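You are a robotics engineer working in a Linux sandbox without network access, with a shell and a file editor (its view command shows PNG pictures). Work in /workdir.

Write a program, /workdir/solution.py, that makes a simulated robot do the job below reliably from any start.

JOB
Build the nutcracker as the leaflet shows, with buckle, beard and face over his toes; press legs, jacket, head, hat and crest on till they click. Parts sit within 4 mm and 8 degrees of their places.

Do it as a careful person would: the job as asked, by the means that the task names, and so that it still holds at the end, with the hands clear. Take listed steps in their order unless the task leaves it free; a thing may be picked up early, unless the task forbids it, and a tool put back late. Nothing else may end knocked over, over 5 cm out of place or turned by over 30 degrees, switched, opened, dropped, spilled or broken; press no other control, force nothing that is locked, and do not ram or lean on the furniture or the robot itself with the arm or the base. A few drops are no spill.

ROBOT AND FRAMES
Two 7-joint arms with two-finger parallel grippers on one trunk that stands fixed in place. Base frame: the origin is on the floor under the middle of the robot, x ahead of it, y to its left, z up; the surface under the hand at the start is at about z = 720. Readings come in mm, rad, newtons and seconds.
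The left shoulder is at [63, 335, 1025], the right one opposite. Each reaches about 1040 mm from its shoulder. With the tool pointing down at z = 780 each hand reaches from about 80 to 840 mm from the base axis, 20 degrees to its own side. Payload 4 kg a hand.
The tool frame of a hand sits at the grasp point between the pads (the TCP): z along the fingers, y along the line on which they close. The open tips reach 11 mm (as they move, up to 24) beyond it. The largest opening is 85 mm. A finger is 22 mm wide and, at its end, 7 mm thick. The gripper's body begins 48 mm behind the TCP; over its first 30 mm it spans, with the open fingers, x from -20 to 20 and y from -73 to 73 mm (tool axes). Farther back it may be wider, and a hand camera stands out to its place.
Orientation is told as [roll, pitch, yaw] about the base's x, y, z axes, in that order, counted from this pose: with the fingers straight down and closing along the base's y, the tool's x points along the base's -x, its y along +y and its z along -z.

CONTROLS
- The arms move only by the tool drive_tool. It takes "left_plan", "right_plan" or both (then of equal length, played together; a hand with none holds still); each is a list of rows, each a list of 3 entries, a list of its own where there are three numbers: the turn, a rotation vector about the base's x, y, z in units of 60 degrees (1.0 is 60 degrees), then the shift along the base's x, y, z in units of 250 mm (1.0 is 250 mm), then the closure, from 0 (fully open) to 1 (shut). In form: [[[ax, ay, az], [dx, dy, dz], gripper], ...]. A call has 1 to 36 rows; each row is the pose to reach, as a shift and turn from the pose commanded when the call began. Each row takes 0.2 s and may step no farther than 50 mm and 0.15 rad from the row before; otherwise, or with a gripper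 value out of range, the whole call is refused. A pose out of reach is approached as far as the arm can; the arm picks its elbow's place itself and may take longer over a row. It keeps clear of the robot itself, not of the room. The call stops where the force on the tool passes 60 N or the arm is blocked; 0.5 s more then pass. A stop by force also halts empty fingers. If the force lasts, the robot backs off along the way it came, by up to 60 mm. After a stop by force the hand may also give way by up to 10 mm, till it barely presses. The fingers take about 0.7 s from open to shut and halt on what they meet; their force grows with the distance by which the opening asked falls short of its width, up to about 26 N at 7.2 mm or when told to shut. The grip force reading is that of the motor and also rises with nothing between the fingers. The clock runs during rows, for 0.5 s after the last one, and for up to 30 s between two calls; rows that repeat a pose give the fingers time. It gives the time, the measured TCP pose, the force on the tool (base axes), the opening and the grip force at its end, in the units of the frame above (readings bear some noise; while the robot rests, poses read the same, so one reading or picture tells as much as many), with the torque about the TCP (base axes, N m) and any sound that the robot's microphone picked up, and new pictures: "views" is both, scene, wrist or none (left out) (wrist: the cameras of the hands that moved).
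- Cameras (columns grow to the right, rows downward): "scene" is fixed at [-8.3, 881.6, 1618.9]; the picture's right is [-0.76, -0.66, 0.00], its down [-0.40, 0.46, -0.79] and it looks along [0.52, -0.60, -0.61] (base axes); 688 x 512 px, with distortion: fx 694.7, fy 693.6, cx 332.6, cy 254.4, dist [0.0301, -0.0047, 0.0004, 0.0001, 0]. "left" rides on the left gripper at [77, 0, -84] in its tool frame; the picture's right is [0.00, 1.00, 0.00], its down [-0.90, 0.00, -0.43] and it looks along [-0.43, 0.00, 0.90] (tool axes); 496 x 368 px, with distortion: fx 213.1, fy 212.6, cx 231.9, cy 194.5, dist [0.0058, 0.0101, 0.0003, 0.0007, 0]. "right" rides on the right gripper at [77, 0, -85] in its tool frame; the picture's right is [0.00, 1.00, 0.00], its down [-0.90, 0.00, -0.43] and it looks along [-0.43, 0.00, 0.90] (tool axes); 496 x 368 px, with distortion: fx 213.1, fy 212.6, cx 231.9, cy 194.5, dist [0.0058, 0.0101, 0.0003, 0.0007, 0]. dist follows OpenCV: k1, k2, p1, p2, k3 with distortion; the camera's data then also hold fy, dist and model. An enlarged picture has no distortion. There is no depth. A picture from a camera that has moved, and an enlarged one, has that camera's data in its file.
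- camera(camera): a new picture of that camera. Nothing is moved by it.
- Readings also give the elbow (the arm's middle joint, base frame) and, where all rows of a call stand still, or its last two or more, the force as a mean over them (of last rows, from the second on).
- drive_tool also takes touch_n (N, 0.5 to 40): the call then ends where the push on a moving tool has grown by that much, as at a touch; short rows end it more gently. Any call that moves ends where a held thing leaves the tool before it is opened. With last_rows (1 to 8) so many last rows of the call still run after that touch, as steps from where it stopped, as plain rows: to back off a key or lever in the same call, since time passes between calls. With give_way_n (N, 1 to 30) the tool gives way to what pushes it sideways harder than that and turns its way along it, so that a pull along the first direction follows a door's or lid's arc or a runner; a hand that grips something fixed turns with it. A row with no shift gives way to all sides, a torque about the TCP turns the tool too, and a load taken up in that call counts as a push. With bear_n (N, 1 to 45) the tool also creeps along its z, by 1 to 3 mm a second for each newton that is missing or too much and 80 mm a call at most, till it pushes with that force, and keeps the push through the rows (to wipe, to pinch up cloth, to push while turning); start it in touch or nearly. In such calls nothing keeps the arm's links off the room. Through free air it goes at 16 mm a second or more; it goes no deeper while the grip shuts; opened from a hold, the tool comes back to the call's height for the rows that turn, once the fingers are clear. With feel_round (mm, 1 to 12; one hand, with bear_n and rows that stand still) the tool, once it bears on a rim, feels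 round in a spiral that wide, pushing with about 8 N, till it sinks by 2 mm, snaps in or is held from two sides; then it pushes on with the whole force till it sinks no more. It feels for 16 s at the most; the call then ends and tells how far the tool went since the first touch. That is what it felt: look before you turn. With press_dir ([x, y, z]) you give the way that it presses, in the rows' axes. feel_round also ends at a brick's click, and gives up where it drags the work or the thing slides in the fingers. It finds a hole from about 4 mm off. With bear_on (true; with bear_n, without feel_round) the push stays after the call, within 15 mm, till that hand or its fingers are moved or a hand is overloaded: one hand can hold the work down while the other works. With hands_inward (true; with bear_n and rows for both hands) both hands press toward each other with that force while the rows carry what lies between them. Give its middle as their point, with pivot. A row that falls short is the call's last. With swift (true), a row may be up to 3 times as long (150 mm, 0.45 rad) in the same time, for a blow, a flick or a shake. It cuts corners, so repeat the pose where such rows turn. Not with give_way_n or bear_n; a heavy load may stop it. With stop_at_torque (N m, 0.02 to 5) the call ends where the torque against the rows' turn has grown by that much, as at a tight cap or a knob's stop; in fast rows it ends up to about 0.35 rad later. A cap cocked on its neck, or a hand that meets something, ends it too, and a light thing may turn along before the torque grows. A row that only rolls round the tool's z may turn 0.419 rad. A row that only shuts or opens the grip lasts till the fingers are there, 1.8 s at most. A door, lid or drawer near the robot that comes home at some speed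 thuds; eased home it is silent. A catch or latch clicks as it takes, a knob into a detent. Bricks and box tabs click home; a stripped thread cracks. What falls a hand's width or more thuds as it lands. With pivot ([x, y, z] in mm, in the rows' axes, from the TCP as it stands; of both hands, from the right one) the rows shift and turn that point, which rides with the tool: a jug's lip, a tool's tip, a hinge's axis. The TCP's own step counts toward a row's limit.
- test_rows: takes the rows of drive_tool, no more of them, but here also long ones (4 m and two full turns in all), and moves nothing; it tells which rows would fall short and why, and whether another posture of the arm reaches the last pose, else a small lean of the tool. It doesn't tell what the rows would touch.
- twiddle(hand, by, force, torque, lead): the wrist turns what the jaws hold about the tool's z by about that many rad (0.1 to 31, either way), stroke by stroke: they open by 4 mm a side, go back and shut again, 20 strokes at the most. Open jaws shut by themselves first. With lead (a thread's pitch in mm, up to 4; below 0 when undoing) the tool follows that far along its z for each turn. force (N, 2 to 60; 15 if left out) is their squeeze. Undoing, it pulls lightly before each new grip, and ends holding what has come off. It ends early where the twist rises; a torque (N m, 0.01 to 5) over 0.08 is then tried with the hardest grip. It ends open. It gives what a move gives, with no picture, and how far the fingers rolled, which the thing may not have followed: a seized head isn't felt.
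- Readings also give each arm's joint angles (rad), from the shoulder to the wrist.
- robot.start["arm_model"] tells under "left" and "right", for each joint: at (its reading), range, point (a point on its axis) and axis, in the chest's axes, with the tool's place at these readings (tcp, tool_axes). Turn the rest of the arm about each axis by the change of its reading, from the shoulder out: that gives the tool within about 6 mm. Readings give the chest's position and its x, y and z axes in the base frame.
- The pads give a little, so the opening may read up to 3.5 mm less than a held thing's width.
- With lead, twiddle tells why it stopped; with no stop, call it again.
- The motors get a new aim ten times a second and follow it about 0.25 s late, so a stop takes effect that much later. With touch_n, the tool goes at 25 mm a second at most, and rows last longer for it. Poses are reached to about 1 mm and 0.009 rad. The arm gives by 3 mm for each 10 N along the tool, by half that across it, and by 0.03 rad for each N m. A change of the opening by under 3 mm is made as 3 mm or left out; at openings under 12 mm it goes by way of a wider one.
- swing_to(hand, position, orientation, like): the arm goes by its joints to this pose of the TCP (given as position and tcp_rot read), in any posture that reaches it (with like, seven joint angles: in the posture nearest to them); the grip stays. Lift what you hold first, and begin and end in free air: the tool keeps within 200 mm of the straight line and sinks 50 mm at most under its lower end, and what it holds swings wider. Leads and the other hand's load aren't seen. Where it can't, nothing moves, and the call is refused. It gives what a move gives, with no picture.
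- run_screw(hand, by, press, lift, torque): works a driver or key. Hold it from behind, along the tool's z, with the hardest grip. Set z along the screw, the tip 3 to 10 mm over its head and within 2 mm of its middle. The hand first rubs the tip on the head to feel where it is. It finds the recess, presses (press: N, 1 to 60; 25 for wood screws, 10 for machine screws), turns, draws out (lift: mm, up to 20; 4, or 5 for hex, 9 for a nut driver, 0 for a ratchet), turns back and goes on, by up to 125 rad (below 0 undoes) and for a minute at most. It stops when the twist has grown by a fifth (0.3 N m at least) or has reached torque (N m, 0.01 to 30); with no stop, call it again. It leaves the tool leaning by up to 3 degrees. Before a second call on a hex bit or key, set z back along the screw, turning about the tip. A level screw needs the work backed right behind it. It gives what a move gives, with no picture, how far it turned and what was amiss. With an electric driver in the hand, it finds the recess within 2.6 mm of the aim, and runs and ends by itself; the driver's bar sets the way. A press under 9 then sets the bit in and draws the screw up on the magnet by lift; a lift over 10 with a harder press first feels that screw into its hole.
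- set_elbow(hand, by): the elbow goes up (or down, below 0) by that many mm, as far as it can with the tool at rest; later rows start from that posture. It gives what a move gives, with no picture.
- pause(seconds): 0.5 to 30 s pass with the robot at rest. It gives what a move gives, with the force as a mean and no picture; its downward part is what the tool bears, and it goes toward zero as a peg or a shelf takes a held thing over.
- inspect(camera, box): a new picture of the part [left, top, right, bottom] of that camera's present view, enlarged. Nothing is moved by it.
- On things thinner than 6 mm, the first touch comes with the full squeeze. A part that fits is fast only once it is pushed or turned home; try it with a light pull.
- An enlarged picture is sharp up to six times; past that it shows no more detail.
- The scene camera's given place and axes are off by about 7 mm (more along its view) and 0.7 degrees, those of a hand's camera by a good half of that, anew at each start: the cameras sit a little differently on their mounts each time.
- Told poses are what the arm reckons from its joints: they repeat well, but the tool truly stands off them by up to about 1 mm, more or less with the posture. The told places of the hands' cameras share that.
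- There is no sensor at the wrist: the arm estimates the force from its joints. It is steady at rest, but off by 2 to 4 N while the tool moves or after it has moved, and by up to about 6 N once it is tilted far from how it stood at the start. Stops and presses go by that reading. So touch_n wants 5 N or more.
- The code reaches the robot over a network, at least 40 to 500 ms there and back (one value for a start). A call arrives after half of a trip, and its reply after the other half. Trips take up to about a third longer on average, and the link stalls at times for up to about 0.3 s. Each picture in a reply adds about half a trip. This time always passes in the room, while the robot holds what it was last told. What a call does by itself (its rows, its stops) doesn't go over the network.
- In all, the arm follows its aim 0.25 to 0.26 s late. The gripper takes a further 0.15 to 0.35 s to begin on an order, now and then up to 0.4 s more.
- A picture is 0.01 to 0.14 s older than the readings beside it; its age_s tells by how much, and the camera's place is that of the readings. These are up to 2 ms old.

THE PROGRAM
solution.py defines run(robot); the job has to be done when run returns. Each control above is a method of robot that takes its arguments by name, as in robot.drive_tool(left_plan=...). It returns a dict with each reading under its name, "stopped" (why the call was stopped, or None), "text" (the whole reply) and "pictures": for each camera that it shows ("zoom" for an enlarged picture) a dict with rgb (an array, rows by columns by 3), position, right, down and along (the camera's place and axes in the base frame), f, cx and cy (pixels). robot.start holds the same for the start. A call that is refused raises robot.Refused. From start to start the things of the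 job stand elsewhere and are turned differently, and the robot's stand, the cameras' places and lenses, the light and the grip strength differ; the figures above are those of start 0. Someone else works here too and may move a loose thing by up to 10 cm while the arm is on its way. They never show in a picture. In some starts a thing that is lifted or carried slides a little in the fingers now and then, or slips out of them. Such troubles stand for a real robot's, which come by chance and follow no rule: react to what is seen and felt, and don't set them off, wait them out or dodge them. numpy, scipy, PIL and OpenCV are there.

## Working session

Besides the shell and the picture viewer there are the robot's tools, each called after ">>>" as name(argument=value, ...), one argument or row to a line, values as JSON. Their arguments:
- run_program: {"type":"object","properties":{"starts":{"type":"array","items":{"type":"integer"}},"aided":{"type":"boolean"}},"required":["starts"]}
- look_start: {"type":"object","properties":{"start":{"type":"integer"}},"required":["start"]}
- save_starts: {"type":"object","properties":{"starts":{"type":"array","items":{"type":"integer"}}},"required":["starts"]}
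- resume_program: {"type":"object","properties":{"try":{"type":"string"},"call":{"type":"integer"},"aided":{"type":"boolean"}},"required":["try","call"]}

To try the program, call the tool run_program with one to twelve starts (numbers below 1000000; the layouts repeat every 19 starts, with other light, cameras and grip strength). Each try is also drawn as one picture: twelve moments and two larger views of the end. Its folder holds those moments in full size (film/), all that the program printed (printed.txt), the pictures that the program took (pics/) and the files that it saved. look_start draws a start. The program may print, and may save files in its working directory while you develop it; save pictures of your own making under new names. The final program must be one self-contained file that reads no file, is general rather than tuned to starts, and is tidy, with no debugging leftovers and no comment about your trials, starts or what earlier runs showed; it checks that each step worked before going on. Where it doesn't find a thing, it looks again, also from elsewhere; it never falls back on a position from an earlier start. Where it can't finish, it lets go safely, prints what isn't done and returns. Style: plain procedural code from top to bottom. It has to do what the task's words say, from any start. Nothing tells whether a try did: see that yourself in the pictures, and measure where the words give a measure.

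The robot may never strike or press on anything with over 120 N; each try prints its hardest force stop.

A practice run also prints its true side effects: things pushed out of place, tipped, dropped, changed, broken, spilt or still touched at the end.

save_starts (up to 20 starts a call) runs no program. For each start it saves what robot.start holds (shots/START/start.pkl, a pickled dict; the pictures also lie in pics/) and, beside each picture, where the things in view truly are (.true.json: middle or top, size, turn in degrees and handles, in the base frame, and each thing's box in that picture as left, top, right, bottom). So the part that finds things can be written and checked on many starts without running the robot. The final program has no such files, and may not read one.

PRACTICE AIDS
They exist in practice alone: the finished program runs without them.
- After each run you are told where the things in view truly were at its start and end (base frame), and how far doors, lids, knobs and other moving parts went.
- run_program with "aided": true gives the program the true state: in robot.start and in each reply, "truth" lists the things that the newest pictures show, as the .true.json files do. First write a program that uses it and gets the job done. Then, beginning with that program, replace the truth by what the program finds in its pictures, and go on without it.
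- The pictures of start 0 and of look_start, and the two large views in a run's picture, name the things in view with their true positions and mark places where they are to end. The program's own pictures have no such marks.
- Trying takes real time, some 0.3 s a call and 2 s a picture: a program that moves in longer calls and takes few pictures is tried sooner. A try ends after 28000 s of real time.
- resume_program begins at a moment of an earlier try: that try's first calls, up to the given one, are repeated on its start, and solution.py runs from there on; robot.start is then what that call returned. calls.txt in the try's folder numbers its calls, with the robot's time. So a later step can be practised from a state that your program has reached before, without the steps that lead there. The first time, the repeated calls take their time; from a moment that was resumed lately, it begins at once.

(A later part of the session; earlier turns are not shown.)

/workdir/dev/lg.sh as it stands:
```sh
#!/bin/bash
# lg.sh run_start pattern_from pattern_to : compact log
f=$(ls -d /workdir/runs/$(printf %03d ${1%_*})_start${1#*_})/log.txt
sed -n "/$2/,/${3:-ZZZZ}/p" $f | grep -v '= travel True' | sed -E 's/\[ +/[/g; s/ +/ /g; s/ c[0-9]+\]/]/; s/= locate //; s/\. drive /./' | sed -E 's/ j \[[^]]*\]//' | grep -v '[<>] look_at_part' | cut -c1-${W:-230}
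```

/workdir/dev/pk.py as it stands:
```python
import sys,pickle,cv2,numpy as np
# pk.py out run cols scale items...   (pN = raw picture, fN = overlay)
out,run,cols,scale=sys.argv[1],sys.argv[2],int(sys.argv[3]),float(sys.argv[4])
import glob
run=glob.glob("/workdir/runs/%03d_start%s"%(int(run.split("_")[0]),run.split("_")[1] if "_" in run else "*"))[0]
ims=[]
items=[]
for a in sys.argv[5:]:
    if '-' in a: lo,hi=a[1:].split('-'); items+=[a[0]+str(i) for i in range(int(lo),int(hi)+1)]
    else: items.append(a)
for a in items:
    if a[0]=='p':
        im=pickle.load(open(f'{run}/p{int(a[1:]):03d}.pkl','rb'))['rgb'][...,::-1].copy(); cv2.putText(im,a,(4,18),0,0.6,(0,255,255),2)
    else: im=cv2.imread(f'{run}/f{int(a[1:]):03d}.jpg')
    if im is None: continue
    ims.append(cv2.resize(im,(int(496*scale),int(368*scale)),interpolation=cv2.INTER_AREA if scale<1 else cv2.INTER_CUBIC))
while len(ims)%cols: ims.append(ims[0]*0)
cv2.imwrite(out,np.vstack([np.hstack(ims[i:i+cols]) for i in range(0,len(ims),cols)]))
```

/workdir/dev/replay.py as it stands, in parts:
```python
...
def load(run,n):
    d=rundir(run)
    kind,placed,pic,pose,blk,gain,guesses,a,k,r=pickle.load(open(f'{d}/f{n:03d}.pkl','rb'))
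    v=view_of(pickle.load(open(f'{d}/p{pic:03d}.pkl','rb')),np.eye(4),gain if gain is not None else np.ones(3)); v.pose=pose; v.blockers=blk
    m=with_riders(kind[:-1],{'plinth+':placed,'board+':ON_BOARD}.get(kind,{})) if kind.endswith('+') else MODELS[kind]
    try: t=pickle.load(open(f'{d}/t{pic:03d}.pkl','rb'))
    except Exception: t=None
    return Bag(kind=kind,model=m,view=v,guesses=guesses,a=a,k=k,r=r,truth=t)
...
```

```bash
cd /workdir && wc -l src/*.py && ls runs | tail -8 && W=170 dev/lg.sh 20_15 'fit_part staff' | head -80
```

```text
  197 src/a_shapes.py
  233 src/b_vision.py
  344 src/c_arm.py
  372 src/d_look.py
  208 src/e_plan.py
  316 src/f_steps.py
 1670 total
018_start3
019_start15
019_start18
019_start4
020_start10
020_start15
020_start4
020_start5
[324 t530] > fit_part staff
[324 t530] = plan staff left w8.8 lean0 tilt 50 at [722.1 388.7 804.2] goal 2 end [619.8 72.3 726.8][0. 0. -83.]
[324 t530] > take staff
[326 t530] .l 10 [698. 431.7 845.8] F [0.9 -0.2 0.3] gap 22.8 
[327 t535] f131 p106 staff q0.90 e0.88 c0.92 n3 [736.7 373.3 724.9][-1.6 0.1 -63.8] ERR [1.9 -2.7 -0.7] yaw 0 tilt 2/2
[327 t535] = plan staff left w8.8 lean0 tilt 50 at [733.1 384.3 804.5] goal 2 end [619.8 72.3 726.8][0. 0. -83.]
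[327 t535] > take staff
[329 t535] .l 3 [709.9 428. 846.6] F [-0.2 -0.8 -0.1] gap 22.8 
[330 t538] f132 p107 staff q0.89 e0.86 c0.94 n3 [736.8 372.6 724.5][-1.6 -0.1 -62. ] ERR [1.8 -3.1 -1. ] yaw 0 tilt 2/2
[331 t538] .l 16 {'touch_n': 10} [733. 383.6 803.6] F [0.2 -0.3 1.9] gap 22.8 
[332 t542] f133 p108 staff q0.93 e0.96 c0.64 n3 [735.1 375.1 724.5][-1.7 0.4 -63.9] ERR [0.6 -1.4 -1. ] yaw 0 tilt 2/2
[333 t542] .l 2 [731.7 386.1 804.9] F [1. -0.6 -0.2] gap 22.8 
[334 t544] .l 1 [731.9 386.3 804.7] F [1.5 0.1 0. ] gap 8.7 
[335 t545] .l 6 [731.8 386. 833. ] F [1.5 -0.6 -1. ] gap 8.7 
[336 t547] f134 p109 staff q0.93 e0.97 c0.41 n1 [734.5 374.7 752.4][-1.6 0.6 -60.9] ERR [-0. -2. -1.1] yaw 0 tilt 2/2
[336 t547] = look_at_load True hold [-53.8 -0.7 -61. ]zyz[-0.3 49.9 0.1]
[336 t547] = plan staff left w8.7 lean0 tilt 50 at [619.2 84.3 807.3] goal 2 end [619.8 72.3 726.8][0. 0. -83.]
[336 t547] > put_on left staff
[336 t547] > park right
[338 t547] .r 13 [430.1 -600. 1000.3] F [-0.3 2.2 0.4] gap 33.1 
[340 t552] .l 14 [619.4 83.7 851.3] F [-0.1 0.1 0.6] gap 8.7 
[340 t556] > holds_steady left
[341 t556] f135 p110 staff q0.79 e0.90 c0.64 n1 [619.9 72.6 770.9][-0.1 0.4 -83.2] ERR [0.1 -1.9 -0.7] yaw -0 tilt 0/1
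[341 t556] f136 p110 staff q0.85 e0.93 c0.63 n170 [619.1 77.8 773.9][-0.2 3.2 -83.1] ERR [-0. -0.9 2.2] yaw -0 tilt 3/1
[341 t556] f137 p110 staff q0.84 e0.92 c0.62 n96 [617.8 85.3 778. ][0.3 11.5 -78.3] ERR [0.9 -5.4 4.8] yaw -0 tilt 11/1
[341 t556] = look_at_load True hold [-55.5 -0.5 -54.3]zyz[-0.2 53.1 0.2]
[341 t556] < holds_steady False
[341 t556] = plan staff left w8.7 lean0 tilt 53 at [619.2 82.4 803.8] goal 2 end [619.8 72.3 726.8][0. 0. -83.]
[341 t556] > put_on left staff
[343 t556] .l 9 [619.1 82.3 848. ] F [0.1 -0.2 1.1] gap 8.7 
[343 t560] > holds_steady left
[344 t560] f138 p111 staff q0.86 e0.93 c0.61 n1 [619.7 73.1 771.1][0.1 0.4 -82.8] ERR [-0.4 0.5 2.6] yaw 0 tilt 0/2
[344 t560] f139 p111 staff q0.87 e0.94 c0.60 n170 [619.1 76.7 772.9][-0. 2.5 -82.8] ERR [-0.4 1. 4.4] yaw 0 tilt 2/2
[344 t560] f140 p111 staff q0.80 e0.90 c0.60 n96 [618.2 82.5 775.6][-0.9 11.2 -86.1] ERR [0.6 -6. 5.4] yaw -0 tilt 11/2
[344 t560] = look_at_load True hold [-55.9 -0.6 -53.7]zyz[-0.1 53.4 0.2]
[344 t560] < holds_steady True
[345 t560] f141 p112 plinth+ q0.86 e0.82 c0.91 n3 [627.3 17.4 719.6][-0. -0.1 -117.1] ERR [0.4 0.4 0.1] yaw -0 tilt 0/0
[345 t560] = measure_figure [623.9 71.9 724.5][-0.1 -0.1 -87.2]
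[347 t560] .l 9 [623.8 82.3 826.9] F [-2.1 -0.7 0.4] gap 8.7 
[347 t565] > holds_steady left
[348 t565] f142 p113 staff q0.81 e0.91 c0.61 n1 [624. 72. 750.9][0.2 -0.4 -87. ] ERR [-0.3 0.5 2.4] yaw -0 tilt 0/3
[348 t565] f143 p113 staff q0.78 e0.89 c0.59 n170 [622.9 85.9 746.8][-0.1 11.6 -87.1] ERR [0. -3.3 -3.4] yaw -0 tilt 12/3
[348 t565] f144 p113 staff q0.75 e0.88 c0.59 n96 [623. 83.1 741.1][0.6 9.2 -81.7] ERR [0.1 -2.5 -8.5] yaw 0 tilt 9/3
[348 t565] = look_at_load True hold [-55.3 0. -53.3]zyz[-0.6 53.4 0.4]
[348 t565] < holds_steady True
[349 t565] .l 2 [624.2 82.3 823.9] F [0. -0.3 1.2] gap 8.7 
[350 t568] .l 11 {'touch_n': 8} [623.9 82.5 822.6] F [-0.4 -0.2 2.5] gap 8.7 ["stopped in row 4 (left hand): the force on the tool changed by as much as was asked; the co
[351 t570] .l 14 {'bear_n': 9} [624.9 81.7 822.5] F [0.7 1. 8.2] gap 8.7 
[352 t573] .l 2 [623.5 82.5 822.5] F [1. -1. 2.3] gap 8.7 
[352 t574] < put_on blocked
[352 t574] = plan staff left w8.7 lean0 tilt 53 at [624. 81.9 800.7] goal 2 end [623.9 72. 724.6][0. 0. -87.1]
[352 t574] > put_on left staff
[354 t574] .l 10 [623.6 81.8 843.8] F [-1.8 -0.2 -0.1] gap 8.7 
[354 t578] > holds_steady left
[355 t578] f145 p114 staff q0.90 e0.95 c0.66 n1 [622.9 73.3 767.5][-0.4 0.7 -87.4] ERR [-0.4 0.3 2. ] yaw -0 tilt 1/2
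[355 t578] = look_at_load True hold [-55.9 -0.1 -52.6]zyz[-0.4 53.8 0.4]
[355 t578] < holds_steady True
[356 t578] f146 p115 plinth+ q0.84 e0.80 c0.92 n3 [627.5 17.5 719.4][-0. -0. -117.1] ERR [0.5 0.5 -0.1] yaw -0 tilt 0/0
[356 t578] = measure_figure [624. 72. 724.4][-0.1 -0.1 -87.1]
[358 t578] .l 9 [623.8 81.1 826.9] F [-0.3 -1.3 0.4] gap 8.7 
[358 t582] > holds_steady left
[359 t582] f147 p116 staff q0.86 e0.93 c0.63 n1 [623.9 71.7 751.3][0.2 -0. -86.9] ERR [-0.4 0.7 2.8] yaw 0 tilt 0/3
[359 t582] = look_at_load True hold [-55.6 -0.1 -52.1]zyz[-0.5 53.9 0.5]
[359 t582] < holds_steady True
[360 t582] .l 2 [623.9 81.3 822.6] F [-0.8 -1.3 0.2] gap 8.7 
[361 t583] .l 11 {'touch_n': 8} [624. 81.5 822.6] F [-0.4 -1.5 1.7] gap 8.7 ["stopped in row 4 (left hand): the force on the tool changed by as much as was asked; the com
[362 t585] .l 14 {'bear_n': 9} [625.6 81.4 822.4] F [-1.5 0.9 8.4] gap 8.7 
[363 t588] .l 2 [622.9 81.9 822.6] F [0.4 -2. 3.5] gap 8.7 
[363 t589] < put_on blocked
[363 t589] = plan staff left w8.7 lean0 tilt 54 at [624.1 81.5 800.1] goal 2 end [623.9 72.1 724.4][0. 0. -87.1]
[363 t589] > put_on left staff
[365 t589] .l 9 [623.5 81.5 842.6] F [-0.6 0.4 1.1] gap 8.7 
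[365 t593] > holds_steady left
[366 t593] f148 p117 staff q0.88 e0.94 c0.65 n1 [623. 72.9 766.9][-0.1 0.4 -87.1] ERR [-0.8 1.3 3.4] yaw -0 tilt 0/2
[366 t593] = look_at_load True hold [-56. -0.3 -51.6]zyz[-0.5 54.2 0.5]
[366 t593] < holds_steady True
[367 t593] f149 p118 plinth+ q0.84 e0.80 c0.92 n3 [627.4 17.3 719.7][-0.1 -0.1 -117.1] ERR [0.4 0.3 0.2] yaw -0 tilt 0/0
[367 t593] = measure_figure [623.9 71.6 724.5][-0.1 -0.1 -87.2]
[369 t593] .l 9 [624.7 81.2 826.4] F [-0.9 1. 0.3] gap 8.7 
[369 t596] > holds_steady left
```

```bash
cd /workdir && cat src/f_steps.py
```

```text
# ---------------------------------------------------------------- the steps of the leaflet

LEG_PLACES = [shift(14.5, 0, 24), shift(-14.5, 0, 24)]
ARM_PLACES = [shift(32.8, 0, 189), shift(-32.8, 0, 189) @ turn('z', 180)]
STEPS = {       # part: its places on the plinth, what carries it, how far it slides on, whether it clicks
    'leg 1': (LEG_PLACES, ['plinth'], 13, True),
    'leg 2': (LEG_PLACES, ['plinth'], 13, True),
    'skirt': ([shift(0, 0, 92)], ['leg 1', 'leg 2'], 11, False),
    'belt': ([shift(0, 0, 120)], ['skirt'], 23, False),
    'jacket': ([shift(0, 0, 131)], ['skirt', 'belt'], 12, True),
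    'arm 1': (ARM_PLACES, ['jacket'], 12.5, False),
    'arm 2': (ARM_PLACES, ['jacket'], 12.5, False),
    'head': ([shift(0, 0, 197)], ['jacket'], 11, True),
    'hat': ([shift(0, 0, 239)], ['head'], 11, True),
    'crest': ([shift(0, 0, 279)], ['hat'], 9, True),
    'staff': ([shift(-47, -28, 5)], ['plinth'], 19, False),
}


def backed_off(hand, pose, rise=0):
    """The two poses by which the open hand comes to this one or leaves it, the farther first."""
    away = unit(rise * UP - pose[:3, 2])
    return within_reach(hand, shift(65 * away) @ pose), shift(28 * away) @ pose


def draw_back(hand):
    """Takes the open hand away from a part: back along its fingers, or upward where that leaves more room."""
    now, cloud = tool(hand), obstacles()
    ways = [backed_off(hand, now, rise) for rise in (0, 0.5, 1.5, 10)]
    ways = [np.array([*between(now, near, step=7), *between(near, far, step=19), far]) for far, near in ways]
    drive(hand, max(ways, key=lambda poses: clearance(hand, poses[:6], hand.opening, cloud).clip(max=6).sum().round()))


def let_go(hand, rest):
    """Opens the fingers, leaving the part at this pose."""
    JOB.poses[hand.load], hand.load = rest, None
    fingers(hand, opening_for(hand.width))
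    draw_back(hand)


def find_again(hand, name, left_at):
    """Waits for a part to come to rest, then looks where it had been, and all over if it isn't there."""
    JOB.fallen.add(name)
    JOB.reply = JOB.robot.pause(seconds=2)
    if apart(left_at, JOB.poses[name])[0] > 150 or not look_at_part(hand, name, True):
        JOB.poses[name] = shift(*left_at[:2, 3], JOB.table)
        search_for(name)


def lose(hand):
    name, hand.load = hand.load, None
    print(f'The {name} slipped out of the {hand.name} hand.')
    fingers(hand, 85)
    find_again(hand, name, tool(hand) @ hand.hold)


def take(name, move):
    """Grips the part and lifts it. Returns early, to have the move planned anew, where things aren't as planned."""
    hand, model = move.hand, model_of(name)
    middle = shift(model.middle * UP)
    grip, planned = move.grip, move.start
    grasp, JOB.poses[name] = planned @ grip, planned
    hand.opening = opening_for(move.width)
    if faceless(name, apply(grip, hand.mount[:3, 3])) and stand_to_see(hand, name, planned, [(0, -1, 1.2)]):
        if not look_at_part(hand, name, True):
            return search_for(name)
    far, near = backed_off(hand, grasp)
    if not travel(hand, far, then=[near, grasp, shift(28 * UP) @ grasp]):
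        return JOB.shunned.append((hand, grasp))
    if not look_at_part(hand, name, True):
        return search_for(name)
    moved, swung = apart(JOB.poses[name] @ middle, planned @ middle)
    grasp = JOB.poses[name] @ grip
    if moved > 8 or swung > 8 or np.isinf(tightness(hand, grasp, move.width, obstacles(name)) + effort(hand, grasp)):
        return
    seen, near = JOB.poses[name], backed_off(hand, grasp)[1]
    if (drive(hand, [*between(tool(hand), near, step=5), *between(near, grasp, step=4), grasp], touch_n=10)
            and look_at_part(hand, name, False) and apart(JOB.poses[name] @ middle, seen @ middle)[0] < 3):
        settle(hand, JOB.poses[name] @ grip)
        if move.width - 7 < fingers(hand, 0) < move.width + 4:
            return lift(hand, name, grip, move.lean)
        fingers(hand, opening_for(move.width))
    JOB.shunned.append((hand, grasp))
    drive(hand, [*between(tool(hand), near, step=10), *between(near, far), far])


def lift(hand, name, grip, lean):
    hand.load, hand.width = name, float(reading(hand, 'finger_gap'))
    hand.hold = inverse(tool(hand)) @ JOB.poses[name]
    hand.hold[1, 3] = inverse(grip)[1, 3] + (hand.hold[1, :3] - inverse(grip)[1, :3]) @ -grip[:3, 3]
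    slide(hand, shift(28 * UP) @ tool(hand), step=6)
    if not look_at_load(hand, lean) and not still_held(hand):
        lose(hand)


def holds_steady(hand):
    """Measures the held part anew. Tells whether it sits about as before; puts it aside if it can't be made out."""
    name, before = hand.load, hand.hold
    if look_at_load(hand):
        return max(apart(hand.hold, before)) < 4
    if still_held(hand) and put_aside(hand):
        find_again(hand, name, JOB.poses[name])
    return False


def lower(hand, rest):
    """Lowers the held part till it touches, and leaves it there."""
    slide(hand, shift(-1.5 * UP) @ rest @ inverse(hand.hold), step=3, touch_n=7)
    if still_held(hand):
        let_go(hand, rest)


def put_aside(hand):
    """Lays the held part on a free spot, turned as it is. Tells whether the hand is rid of it."""
    held, model = tool(hand) @ hand.hold, model_of(hand.load)
    underneath = np.r_[apply(held, model.middle)[:2], apply(held, model.corners)[:, 2].min()]
    for spot in free_spots(hand.load, obstacles(hand.load)):
        rest = shift(spot - underneath) @ held
        pose = rest @ inverse(hand.hold)
        if hand.load and travel(hand, shift(40 * UP) @ pose, then=[pose]):
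            lower(hand, rest)
    return hand.load is None


def set_down(hand, rest):
    """Puts the held part down on the table, to be taken anew."""
    pose = rest @ inverse(hand.hold)
    if not travel(hand, shift(25 * UP) @ pose, then=[pose]):
        JOB.shunned.append((hand, pose))
    elif holds_steady(hand):
        slide(hand, shift(10 * UP) @ rest @ inverse(hand.hold))
        lower(hand, rest)


def lookout(hand, hover, carriers):
    """A pose near the hover from which the camera sees the top of the carriers well."""
    points = np.vstack([apply(JOB.poses[name], model_of(name).skin[::10]) for name in carriers])
    target = hover @ hand.hold
    points = points[np.argsort(norm(points - target[:3, 3]))[:80]]
    aside = unit(hover[:3, 0] * [1, 1, 0] + 1e-3 * hover[:3, 2])
    poses = [within_reach(hand, shift(up * UP - across * aside) @ hover @ shift(0, 0, -back))
             for up in (18, 40, 65, 90) for across in (0, 35, 70) for back in (0, 50)]
    rooms = clearance(hand, np.array(poses), hand.width, obstacles(hand.load), True)
    costs = []
    for pose, room in zip(poses, rooms):
        hand.lens.pose = pose @ hand.mount
        eye = hand.lens.pose[:3, 3]
        others = [name for name in JOB.poses if name != hand.load]
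        covered = hidden(blockers(hand, pose, points.mean(0), 30, others), points, eye) | ~in_picture(hand.lens, points)
        steep = unit(eye - points.mean(0))[2]
        costs.append(3 * covered.mean() + norm(eye - points.mean(0)) / 250 - steep + apart(pose, hover)[0] / 400
                     + 10 * (room < 12 and pose is not poses[0]) + 10 * (not in_reach(posture(hand, pose))))
    return poses[np.argmin(costs)]


def measure_figure(hand, place, carriers):
    """Measures the figure, then the parts that carry this place. Gives the place's pose, or None if they have gone."""
    plinth, whole = JOB.poses['plinth'], with_riders('plinth', JOB.placed)
    part = merged([(model_of(name), JOB.placed.get(name, np.eye(4))) for name in carriers])
    view = snap(hand, apply(plinth, part.corners), 25, without=['plinth', *JOB.placed])
    guesses = [plinth @ turn('z', yaw) for yaw in (0, -4, 4)]
    fit = locate(whole, view, guesses, (9, 9, 0), 1.5, (4, 4, 0.7, 0.15, 0.15, 2))
    if fit.quality < LIKELY:
        return None
    set_pose('plinth', fit.pose)
    view.blockers = blockers(hand, tool(hand), apply(fit.pose, part.middle), 40, carriers)
    return refine(part, fit.pose, view, np.eye(3), np.array([0.7, 0.7, 0.4, 0.3, 0.3, 1]), 1.2) @ place


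def press(hand, force, rows):
    drive(hand, rows, bear_n=force, press_dir=[0, 0, -1])


def put_on(hand, name, place):
    """Slides the held part onto its place, presses it home and lets go. Gives 'on', 'blocked' or None."""
    _, carriers, depth, clicks = STEPS[name]
    seat = JOB.poses['plinth'] @ place @ inverse(hand.hold)
    rise = shift((depth + 7) * UP)
    if not travel(hand, lookout(hand, rise @ seat, carriers), then=[rise @ seat, seat]):
        return JOB.shunned.append((hand, seat))
    if not holds_steady(hand):
        return None
    target = measure_figure(hand, place, carriers)
    if target is None:
        JOB.shunned.append((hand, seat))
        return search_for('plinth')
    seat = target @ inverse(hand.hold)
    if not travel(hand, rise @ seat, then=[seat]):
        return JOB.shunned.append((hand, seat))
    if not holds_steady(hand):
        return None
    seat = target @ inverse(hand.hold)
    mouth = apply(hand.hold, np.array([-13.3, 0, -12]) if kind_of(name) == 'arm' else np.zeros(3))
    settle(hand, shift((depth + 4) * UP) @ seat, mouth)

    def to_go():
        return tool(hand)[2, 3] - seat[2, 3]

    JOB.clicked = False
    slide(hand, shift(-(to_go() + 1) * UP) @ tool(hand), step=2.5, touch_n=8)
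    if to_go() > 2:
        start = tool(hand)
        wiggle = [shift(1.5 * np.cos(a), 1.5 * np.sin(a), 0) @ about(apply(start, mouth), turn('z', 4 * np.sin(a / 2))) @ start
                  for a in np.arange(1, 13) * np.pi / 3]
        press(hand, 9, wiggle + [start] * 2)
    if not still_held(hand):
        return None
    if to_go() > min(depth - 4, 8) and not JOB.clicked:
        slide(hand, rise @ seat, step=6)
        return 'blocked'
    for force in (22, 32) if clicks else ():
        if not JOB.clicked and to_go() > -4:
            press(hand, force, [tool(hand)] * 8)
    let_go(hand, target)
    return 'on'


def push_down(name, force):
    """Presses on the top of a part with shut fingers."""
    spot = apply(JOB.poses[name], np.array([-8 * (kind_of(name) == 'arm'), 0, model_of(name).corners[:, 2].max()]))
    poses = np.array([shift(spot) @ turn('z', heading) @ turn('y', -tilt) @ turn('z', roll) @ DOWN @ shift(0, 0, -tip(0))
                      for heading, tilt in [(0, 0), *product((-45, 0, 45), (10, 20))] for roll in range(0, 360, 15)])
    cloud = obstacles(name)
    options = [(cost, hand, pose) for hand in HANDS.values() for cost, pose in zip(
        effort(hand, poses) + 30 * (1 + poses[:, 2, 2]) + 9 * ramp(clearance(hand, poses, 0, cloud), 6, 2), poses)]
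    for cost, hand, pose in sorted(options, key=lambda option: option[0])[:6]:
        if cost < 9:
            fingers(hand, 0)
            if travel(hand, shift(15 * UP) @ pose, then=[pose]):
                slide(hand, shift(-3 * UP) @ pose, step=3, touch_n=6)
                press(hand, force, [tool(hand)] * 8)
                slide(hand, within_reach(hand, shift(35 * UP) @ pose), step=10)
                fingers(hand, 85)
                return hand


def make_sure(hand, name, place):
    """Looks at a part that has been let go, and presses on it till it is home. Tells whether it is."""
    clicks, wanted = STEPS[name][3], JOB.poses['plinth'] @ place
    for force in (25, 35, 45, 0) if clicks else (10, 15, 0):
        seen = look_at_place(hand, name, wanted)
        JOB.poses[name] = seen.pose if seen else wanted
        if not seen or not force or name == 'belt' or (JOB.clicked if clicks else seen.high < 1.8):
            break
        hand = push_down(name, force) or hand
    right = bool(seen) and seen.right
    if clicks and JOB.clicked != right:
        print(f'The {name} has clicked on but seems out of place.' if JOB.clicked else f'The {name} gave no click.')
    return right or (clicks and JOB.clicked)


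def fit_part(name):
    """Takes the part to its place, by as many moves and tries as that needs."""
    places = [place for place in STEPS[name][0] if all(apart(place, taken)[0] > 1 for taken in JOB.placed.values())]
    options = [(place, copy) for place in places for copy in turned_copies(name, place)]
    JOB.shunned, JOB.cramped = [], False
    for _ in range(24):
        hand = next((hand for hand in HANDS.values() if hand.load), None)
        if hand and not still_held(hand):
            lose(hand)
            continue
        move = plan(name, [JOB.poses['plinth'] @ copy for _, copy in options], hand)
        if move is None:
            if JOB.cramped and not JOB.shunned:
                raise GiveUp(f'no grip takes the {name} to its place')
            JOB.shunned, JOB.cramped = [], True
        elif hand is None:
            take(name, move)
        elif move.goal is None:
            set_down(hand, move.end)
        else:
            place, copy = options[move.goal]
            outcome = put_on(hand, name, copy)
            place = place @ turn('y', HANG * (kind_of(name) == 'arm'))
            if outcome == 'blocked' and name == 'skirt':
                hand.hold = hand.hold @ turn('z', 90)       # its two holes can't be seen from above
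            if outcome == 'on' and make_sure(hand, name, place):
                JOB.placed[name] = place
                JOB.poses[name] = JOB.poses['plinth'] @ place
                return
    raise GiveUp(f'the {name} would not go on')


def get_bearings():
    survey(['leaflet', 'board', 'plinth'])
    JOB.table = np.mean([calibrate(hand) for hand in list(HANDS.values())[::-1]])
    survey(['leaflet', 'board', *LOOSE])
    JOB.top = table_top()


def look_over():
    """The parts that a last look doesn't find in their places; the crest stands for all that is under it."""
    hand = min(HANDS.values(), key=lambda hand: norm(reading(hand, 'position') - JOB.poses['plinth'][:3, 3]))
    seen = {name: look_at_place(hand, name, JOB.poses[name]) for name in ('crest', 'arm 1', 'arm 2')}
    return [name for name in seen if not (seen[name] and seen[name].right)]


def run(robot):
    begin(robot)
    try:
        get_bearings()
        for name in STEPS:
            fit_part(name)
        amiss = look_over()
        print(f'All parts are on, but these seem out of place: {", ".join(amiss)}.' if amiss else 'The nutcracker is built.')
    except GiveUp as reason:
        print(f'Stopped: {reason}. Not done: {", ".join(name for name in STEPS if name not in JOB.placed) or "the last look"}.')
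    for hand in sorted(HANDS.values(), key=lambda hand: hand.load is None):
        try:
            if hand.load and still_held(hand) and not put_aside(hand):
                print(f'There is no safe place to leave the {hand.load}.')
            park(hand)
        except GiveUp as reason:
            print(f'Stopped: {reason}.')
```

```bash
cd /workdir && W=150 dev/lg.sh 20_15 'fit_part staff' | grep -v 'holds_steady\|look_at_load\|n170\|n96' | tail -n +50 | grep -v '^\[[0-9]* t[0-9]*\] \.l [0-9]* \[' | head -90
```

```text
[366 t593] f148 p117 staff q0.88 e0.94 c0.65 n1 [623. 72.9 766.9][-0.1 0.4 -87.1] ERR [-0.8 1.3 3.4] yaw -0 tilt 0/2
[367 t593] f149 p118 plinth+ q0.84 e0.80 c0.92 n3 [627.4 17.3 719.7][-0.1 -0.1 -117.1] ERR [0.4 0.3 0.2] yaw -0 tilt 0/0
[367 t593] = measure_figure [623.9 71.6 724.5][-0.1 -0.1 -87.2]
[370 t596] f150 p119 staff q0.77 e0.89 c0.61 n1 [624.4 71.9 751.5][0.2 -0.1 -87.2] ERR [-0.9 1.1 3. ] yaw -0 tilt 0/3
[372 t599] .l 11 {'touch_n': 8} [624.3 80.7 822.4] F [0.6 0.5 2.1] gap 8.7 ["stopped in row 3 (left hand): the force on the tool changed by as much as
[373 t600] .l 14 {'bear_n': 9} [625.4 79.9 822.2] F [-1.7 1. 8.3] gap 8.7 
[374 t605] < put_on blocked
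[374 t605] = plan staff left w8.7 lean0 tilt 54 at [624.4 81. 799.6] goal 2 end [623.9 71.9 724.7][0. 0. -87.1]
[374 t605] > put_on left staff
[377 t608] f153 p120 staff q0.87 e0.93 c0.65 n1 [621.6 73.2 766.6][-0.6 0.5 -87. ] ERR [-0.4 1.4 3.1] yaw 0 tilt 1/2
[378 t608] f154 p121 plinth+ q0.85 e0.81 c0.92 n3 [627.3 17.3 719.5][-0.1 -0.1 -117.1] ERR [0.4 0.3 -0. ] yaw -0 tilt 0/0
[378 t608] = measure_figure [623.8 71.8 724.4][-0.1 -0.1 -87.2]
[381 t612] f155 p122 staff q0.82 e0.91 c0.60 n1 [624. 72.1 750.4][-0.1 -0.3 -87.4] ERR [-0.9 1.5 2.9] yaw -0 tilt 0/3
[383 t615] .l 11 {'touch_n': 8} [624.5 81.5 822.2] F [-0.1 0. 1.9] gap 8.7 ["stopped in row 4 (left hand): the force on the tool changed by as much as
[384 t617] .l 14 {'bear_n': 9} [625.1 80.1 821.8] F [-0.9 -0.7 8.2] gap 8.7 
[385 t621] < put_on blocked
[385 t621] = plan staff left w8.7 lean0 tilt 55 at [624.1 80.5 799.3] goal 2 end [623.8 71.9 724.5][0. 0. -87.1]
[385 t621] > put_on left staff
[388 t625] f158 p123 staff q0.88 e0.94 c0.68 n1 [622.5 74.2 766. ][-0.3 0.8 -86.9] ERR [-1.1 2.1 3.5] yaw 0 tilt 1/1
[389 t625] f159 p124 plinth+ q0.86 e0.81 c0.93 n3 [627.4 17. 719.4][-0.1 -0.1 -117.1] ERR [0.4 -0. -0.1] yaw -0 tilt 0/0
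[389 t625] = measure_figure [623.9 71.6 724.3][-0.1 -0.1 -87.2]
[392 t629] f160 p125 staff q0.82 e0.91 c0.66 n1 [624.1 72. 750.7][-0.1 -0. -87. ] ERR [-0.8 2. 3.2] yaw -0 tilt 0/2
[392 t629] = plan staff left w8.7 lean0 tilt 68 at [624.2 85.3 794. ] goal 2 end [623.9 71.6 724.4][0. 0. -87.1]
[392 t629] > put_on left staff
[395 t634] f163 p126 staff q0.89 e0.94 c0.46 n1 [623.9 71.3 768.3][-0. -0.1 -87.5] ERR [-0.1 -4.6 5.8] yaw 0 tilt 0/15
[396 t634] f164 p127 plinth+ q0.84 e0.79 c0.91 n3 [627.3 17.1 719.5][-0.1 -0.1 -117.1] ERR [0.3 0.1 -0. ] yaw -0 tilt 0/0
[396 t634] = measure_figure [623.8 71.6 724.4][-0.1 -0.1 -87.2]
[399 t638] f165 p128 staff q0.87 e0.93 c0.53 n1 [624.1 71.4 750.5][-0.1 -0.2 -87.1] ERR [-0.8 -5.3 7. ] yaw -0 tilt 0/15
[401 t639] .l 12 {'touch_n': 8} [624.3 86. 818. ] F [-0.5 0.8 2.8] gap 8.7 ["stopped in row 4 (left hand): the force on the tool changed by as much as
[402 t641] .l 14 {'bear_n': 9} [624.8 85.7 817.8] F [0.1 0.5 7.8] gap 8.7 
[403 t646] < put_on blocked
[403 t646] = plan staff left w8.7 lean0 tilt 68 at [624.2 85.4 794.1] goal 2 end [623.7 71.7 724.5][0. 0. -87.1]
[403 t646] > put_on left staff
[406 t649] f166 p129 staff q0.87 e0.94 c0.46 n1 [622.8 72.3 765.2][-0.3 0.1 -87.4] ERR [-0.7 -4.8 5.7] yaw -0 tilt 0/15
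[407 t649] f167 p130 plinth+ q0.84 e0.80 c0.90 n3 [627.3 17.3 719.4][-0.1 -0.1 -117.1] ERR [0.3 0.3 -0.1] yaw -0 tilt 0/0
[407 t649] = measure_figure [623.7 71.8 724.3][-0.1 -0.1 -87.2]
[410 t652] f168 p131 staff q0.86 e0.93 c0.47 n1 [624.1 71.5 750.8][-0.2 0.1 -87.2] ERR [-0.7 -5.6 6.3] yaw -0 tilt 0/15
[412 t654] .l 12 {'touch_n': 8} [623.8 85.9 817.5] F [-0.5 -0.1 3.1] gap 8.7 ["stopped in row 4 (left hand): the force on the tool changed by as much 
[413 t656] .l 14 {'bear_n': 9} [624.2 85.5 817.6] F [-0.6 1.8 7.5] gap 8.7 
[414 t660] < put_on blocked
[414 t660] = plan staff left w8.7 lean0 tilt 67 at [623.7 85.7 793.8] goal 2 end [623.8 71.9 724.4][0. 0. -87.1]
[414 t660] > put_on left staff
[417 t663] f169 p132 staff q0.89 e0.94 c0.47 n1 [622.7 73.3 765.2][-0.3 0.4 -87.1] ERR [0.1 -5.3 6.7] yaw -0 tilt 0/15
[418 t663] f170 p133 plinth+ q0.85 e0.82 c0.91 n3 [627.7 17.3 719.3][-0.1 -0.1 -117.1] ERR [0.7 0.3 -0.2] yaw -0 tilt 0/0
[418 t663] = measure_figure [624.1 71.7 724.2][-0.1 -0.1 -87.1]
[421 t667] f171 p134 staff q0.87 e0.93 c0.48 n1 [624.2 71.7 750.3][-0.1 -0.1 -87. ] ERR [0.3 -6.1 6.8] yaw 0 tilt 0/15
[423 t669] .l 12 {'touch_n': 8} [624.3 86.1 817.7] F [0.2 1.3 3.1] gap 8.7 ["stopped in row 4 (left hand): the force on the tool changed by as much as
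[424 t670] .l 14 {'bear_n': 9} [624.8 85.5 817.5] F [0.4 1. 8.3] gap 8.7 
[425 t675] < put_on blocked
[425 t675] = plan staff left w8.7 lean0 tilt 67 at [624.1 85.8 793.7] goal 2 end [624.1 71.9 724.3][0. 0. -87.1]
[425 t675] > put_on left staff
[428 t678] f172 p135 staff q0.90 e0.95 c0.50 n1 [622.6 72.7 765.4][-0.5 0.3 -86.9] ERR [-0.7 -5.7 5.9] yaw 0 tilt 1/15
[429 t678] f173 p136 plinth+ q0.84 e0.80 c0.90 n3 [627.4 17.4 719.4][-0.1 -0.1 -117.1] ERR [0.4 0.4 -0.1] yaw -0 tilt 0/0
[429 t678] = measure_figure [623.8 71.7 724.3][-0.1 -0.1 -87.2]
[432 t682] f174 p137 staff q0.90 e0.95 c0.47 n1 [624.1 71.6 750.4][0.1 -0. -87.1] ERR [-0.1 -5.4 6.9] yaw -0 tilt 0/15
[434 t683] .l 12 {'touch_n': 8} [623.8 86. 817.5] F [0. 0.6 2.4] gap 8.7 ["stopped in row 4 (left hand): the force on the tool changed by as much as w
[435 t685] .l 14 {'bear_n': 9} [624.5 85.6 817.1] F [0.1 0.4 8.1] gap 8.7 
[436 t689] < put_on blocked
[436 t689] = plan staff left w8.7 lean0 tilt 67 at [623.8 86.1 793.7] goal 2 end [623.9 72. 724.4][0. 0. -87.1]
[436 t689] > put_on left staff
[439 t692] f175 p138 staff q0.85 e0.92 c0.46 n1 [622.7 73.6 765.7][-0.4 0.6 -87.3] ERR [-0.6 -6.3 6.2] yaw -0 tilt 1/15
[440 t692] f178 p139 plinth+ q0.85 e0.81 c0.90 n3 [627.3 17.3 719.6][-0.1 -0.1 -117.2] ERR [0.4 0.3 0.1] yaw -0 tilt 0/0
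[440 t692] = measure_figure [623.8 71.6 724.4][-0.1 -0.1 -87.2]
[443 t698] f179 p140 staff q0.84 e0.92 c0.46 n1 [623.7 71.6 750.8][-0.2 -0. -87.1] ERR [-0. -6.4 7.3] yaw -0 tilt 0/15
[445 t700] .l 12 {'touch_n': 8} [624.1 86. 817.5] F [-1. 0.7 2.4] gap 8.7 ["stopped in row 4 (left hand): the force on the tool changed by as much as 
[446 t702] .l 14 {'bear_n': 9} [624.6 85.7 817.3] F [-0.4 0.6 8.9] gap 8.7 
[447 t706] < put_on blocked
[447 t706] = plan staff left w8.7 lean0 tilt 67 at [624. 86. 793.6] goal 2 end [623.9 71.9 724.6][0. 0. -87.2]
[447 t706] > put_on left staff
[450 t709] f182 p141 staff q0.89 e0.95 c0.53 n1 [622.5 73.1 765.1][-0.4 0.4 -87.2] ERR [0.1 -6.5 6.6] yaw -0 tilt 1/15
[451 t709] f183 p142 plinth+ q0.84 e0.80 c0.90 n3 [627.6 17.2 719.5][-0.1 -0.1 -117.1] ERR [0.7 0.2 0. ] yaw -0 tilt 0/0
[451 t709] = measure_figure [624.1 71.6 724.4][-0.1 -0.1 -87.2]
[454 t713] f184 p143 staff q0.86 e0.93 c0.39 n1 [623.9 71. 750.4][-0.1 -0.2 -87.3] ERR [0.1 -6.7 6.9] yaw -0 tilt 0/16
[458 t717] .l 11 {'touch_n': 8} [624.5 86.1 817.3] F [0.9 1.7 2.9] gap 8.7 ["stopped in row 4 (left hand): the force on the tool changed by as much as
[459 t718] .l 14 {'bear_n': 9} [624.5 86. 817. ] F [0.9 1.1 7.7] gap 8.7 
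[460 t723] < put_on blocked
[460 t723] = plan staff left w8.7 lean0 tilt 67 at [624. 86. 793.5] goal 2 end [624.2 71.8 724.5][0. 0. -87.1]
[460 t723] > put_on left staff
[463 t726] f185 p144 staff q0.85 e0.93 c0.47 n1 [622.4 72.8 766.4][-0.2 0.4 -87.1] ERR [-0.2 -6.8 6.9] yaw -0 tilt 0/15
[464 t726] f188 p145 plinth+ q0.85 e0.81 c0.91 n3 [627.5 17.3 719.5][-0.1 -0.1 -117.2] ERR [0.6 0.3 -0. ] yaw -0 tilt 0/0
[464 t726] = measure_figure [624.1 71.8 724.4][-0.1 -0.1 -87.2]
[467 t731] f189 p146 staff q0.84 e0.92 c0.47 n1 [623.5 71.4 750.7][-0.4 -0.1 -87.1] ERR [0.2 -6.4 7.2] yaw -0 tilt 0/16
[472 t737] .l 12 {'touch_n': 8} [623.2 85.7 817.1] F [1.6 -0.5 0.7] gap 8.7 ["stopped in row 3 (left hand): the force on the tool changed by as much a
[473 t739] .l 14 {'bear_n': 9} [623.5 85.7 816.6] F [0.8 1.6 9.6] gap 8.7 
[474 t743] < put_on blocked
[474 t743] = plan staff left w8.7 lean0 tilt 67 at [624.1 86.1 793.2] goal 2 end [624.1 71.9 724.5][0. 0. -87.2]
[474 t743] > put_on left staff
[477 t746] f192 p147 staff q0.85 e0.93 c0.51 n1 [623.6 72.9 765.7][-0.1 0.1 -87.1] ERR [-0.2 -6.3 7.2] yaw -0 tilt 0/16
[478 t746] f195 p148 plinth+ q0.85 e0.81 c0.91 n3 [627.4 17. 719.5][-0.1 -0.1 -117.2] ERR [0.5 -0. -0. ] yaw -0 tilt 0/0
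[478 t746] = measure_figure [623.9 71.4 724.3][-0.1 -0.1 -87.2]
```

```bash
cd /workdir && grep -n "staff\|plinth" src/a_shapes.py && python3 - <<'E'
import json,glob
d=json.load(open(glob.glob('shots/15/pics/*scene*.true.json')[0]))
for t in (d if isinstance(d,list) else d.get('things',d)):
    if 'staff' in str(t) or 'plinth' in str(t): print(t)
E
```

```text
96:    'plinth': [squared('green', (65, 47, 0), (65, 47, 23), (64, 46, 24)),
130:    'staff': [turned('white', (4.4, 0), (4.4, 137), sides=16),
196:SPACING = {'leaflet': 12, 'board': 5, 'plinth': 3, 'crest': 1.3}
{'name': 'nutcracker plinth', 'centre': [627.0, 18.0, 738.0], 'size': [130.0, 94.0, 37.0], 'yaw': -117.0, 'tilt': 0, 'foot_top_z': [720.0, 757.0], 'box': [285, 272, 332, 321]}
{'name': 'parade staff', 'centre': [728.0, 380.0, 810.0], 'size': [18.0, 18.0, 171.0], 'yaw': -106.0, 'tilt': 0, 'foot_top_z': [725.0, 896.0], 'box': [273, 139, 282, 197]}
```

```bash
cd /workdir && python3 dev/pk.py /tmp/a.png 20_15 3 1 f133 f134 f138 f141 f142 f165 && W=150 dev/lg.sh 20_10 'fit_part staff' | grep -v 'holds_steady\|n170\|n96' | head -70
```

```text
[397 t739] > fit_part staff
[397 t739] = plan staff left w8.8 lean0 tilt 50 at [630.3 498.2 805.9] goal 23 end [653.8 40.7 725.9][0. 0. 52.5]
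[397 t739] > take staff
[399 t739] .l 9 [618.6 546.4 847.4] F [2.4 -2.2 -0.4] gap 23.0 
[400 t748] f165 p125 staff q0.84 e0.78 c0.94 n3 [632.4 483.3 724.6][-0. 0.2 -79.1] ERR [0.5 -2. 0.1] yaw -0 tilt 0/0
[401 t748] .l 16 {'touch_n': 10} [629.5 496.8 806. ] F [1.6 -1. -0.6] gap 23.0 
[402 t753] f166 p126 staff q0.81 e0.90 c0.69 n3 [634.4 478.1 724.6][0. -0.1 -78.7] ERR [2.4 -6.8 0.1] yaw 0 tilt 0/0
[403 t753] .l 6 [619.5 546.4 848.2] F [2.3 -0.3 -1.3] gap 23.0 
[403 t755] = plan staff left w8.8 lean0 tilt 50 at [637.6 464.8 806.2] goal 23 end [653.8 40.7 725.9][0. 0. 52.5]
[403 t755] > take staff
[403 t755] > park right
[405 t755] .r 11 [429.7 -599.9 1000.1] F [0.9 0.5 -2.2] gap 32.0 
[407 t764] .l 14 [583.2 438.4 969. ] F [-1.4 1.1 1.3] gap 23.0 
[408 t768] .l 11 [649.4 416.3 847.8] F [-3.3 1.6 1.2] gap 23.0 
[409 t771] f167 p127 staff q0.89 e0.85 c0.96 n3 [634.3 480.5 723.7][0.3 2.2 109.9] ERR [1.6 -1.2 -0.8] yaw -0 tilt 2/0
[410 t771] .l 17 {'touch_n': 10} [636.8 470.4 805.6] F [-2.8 0.4 1.8] gap 23.0 
[411 t776] f168 p128 staff q0.91 e0.94 c0.86 n3 [634.7 479. 723.7][0. 2.1 99.8] ERR [2.2 -3. -0.8] yaw -0 tilt 2/0
[412 t776] .l 2 [637.6 468. 806. ] F [-2.6 1.7 0.8] gap 23.0 
[413 t777] .l 1 [637.5 468.1 805.9] F [-2.9 1.7 0.8] gap 9.0 
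[414 t779] .l 6 [637.5 468.2 834.2] F [-3.5 0.5 1.4] gap 9.0 
[415 t781] f169 p129 staff q0.79 e0.82 c0.75 n1 [635.2 477.3 751.1][0.7 2.8 102.7] ERR [2.4 -3.5 -2.5] yaw -0 tilt 3/1
[415 t781] = look_at_load True hold [-55.5 0.1 -62.5]zyz[-0.8 50.8 0.5]
[415 t781] = plan staff left w9.0 lean0 tilt 51 at [645.1 30.6 808.4] goal 23 end [653.8 40.7 725.9][0. 0. 52.5]
[415 t781] > put_on left staff
[417 t781] .l 29 [644.4 30.6 852.2] F [-0.9 0. -0.1] gap 9.0 
[418 t791] f172 p130 staff q0.57 e0.64 c0.49 n1 [654.3 40.4 769.9][-0.4 -0. 52.8] ERR [-1.2 -4.3 -2.6] yaw -0 tilt 0/3
[418 t791] = look_at_load False hold [-55.5 0.1 -62.5]zyz[-0.8 50.8 0.5]
[418 t791] > put_aside left
[418 t791] = travel False left
[420 t791] .l 24 [636.3 264.8 842.8] F [-1.2 0. 1.2] gap 9.0 
[421 t801] .l 15 {'touch_n': 7} [636.7 264.7 801.4] F [-0.5 -0.1 1.2] gap 9.0 
[422 t805] .l 1 [636.7 264.7 801.4] F [-0.5 0. 1.2] gap 22.2 
[423 t806] .l 8 [605.4 225.4 842.9] F [-1.8 0.5 0.7] gap 22.2 
[423 t808] < put_aside True
[424 t808] . pause l 0 {'seconds': 2} [605.5 225.6 842.7] F [-1.8 0.6 0.6] gap 22.2 
[425 t811] f175 p131 staff q0.45 e0.40 c0.54 n3 [646.6 281.2 720.3][-0.9 1. 42.3] ERR [46.8 66.2 -2.2] yaw 0 tilt 1/5
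[425 t811] f176 p131 staff q0.82 e0.75 c0.95 n75 [701.6 351.2 732.9]zyz[-126.3 93.2 9.6] ERR [51.1 65.3 -79.9] yaw 0 tilt 93/5
[425 t811] = plan staff right w8.8 lean0 tilt 43 at [654.7 287.3 747.7] goal 2 end [653.8 40.7 725.9][0. 0. 97.5]
[425 t811] > take staff
[425 t811] > park left
[427 t811] .l 12 [429.9 599.6 999.7] F [0.5 -1. 0.7] gap 22.2 ['heard: thud, thud, thud, thud']
[429 t817] .r 23 [628.4 250.8 795. ] F [-1.7 1.2 -2. ] gap 22.6 
[430 t823] f177 p132 staff q0.24 e0.15 c0.49 n3 [707. 345.4 732.8]zyz[-120.7 93.2 -1.4] ERR [346.4 6. 721.1] yaw 0 tilt 93/88
[430 t823] f178 p132 staff q0.25 e0.11 c0.79 n75 [742.4 260.2 724.9]zyz[172.7 88.5 0. ] ERR [340.7 5. 720.1] yaw -0 tilt 88/88
[430 t823] > search_for staff
[430 t823] > park right
[432 t823] .r 22 [429.4 -599.8 999.5] F [0. -0.2 -1.2] gap 22.6 
[434 t830] .l 7 [575.2 299.1 1025.1] F [0.9 -0.1 1.2] gap 85.0 
[435 t833] > find staff
[436 t833] f179 p134 staff+ q0.49 e0.41 c0.65 n73 [530. 267.4 725.2]zyz[89.7 89. -21. ] ERR [213.4 86.8 719.7] yaw 0 tilt 89/88
[436 t833] < find False
[438 t833] .l 5 [539.9 80.3 1025.5] F [0.7 -0.9 2. ] gap 85.0 
[439 t836] > find staff
[440 t836] f180 p136 staff+ q0.33 e0.20 c0.69 n73 [516.9 196.9 725.3]zyz[-59.8 88.8 -3. ] ERR [243. -142.9 720.1] yaw 0 tilt 89/88
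[440 t836] < find False
[442 t836] .l 8 [650.1 441.1 1025. ] F [0.1 -1.5 1.2] gap 85.0 
[443 t841] > find staff
[443 t841] < find False
[445 t841] .l 8 [649.9 199.3 1024. ] F [0.9 -0.6 1. ] gap 85.0 
[446 t844] > find staff
[446 t844] < find False
[446 t844] > park left
[448 t844] .l 11 [429.7 600.3 1000.6] F [-0.3 -1.1 1.3] gap 85.0 
[450 t847] .r 10 [540.2 -79.6 1025.7] F [-0.3 -1.3 -2.7] gap 85.0 
[451 t850] > find staff
[451 t850] < find False
[453 t850] .r 5 [574.4 -300.6 1024.5] F [3.2 -0.1 -1.3] gap 85.0 
[454 t853] > find staff
[455 t853] f181 p141 staff+ q0.35 e0.21 c0.72 n73 [525.9 2.4 722.5]zyz[-85. 87. -4.1] ERR [216.3 -348.7 720. ] yaw 0 tilt 87/88
[455 t853] < find False
```

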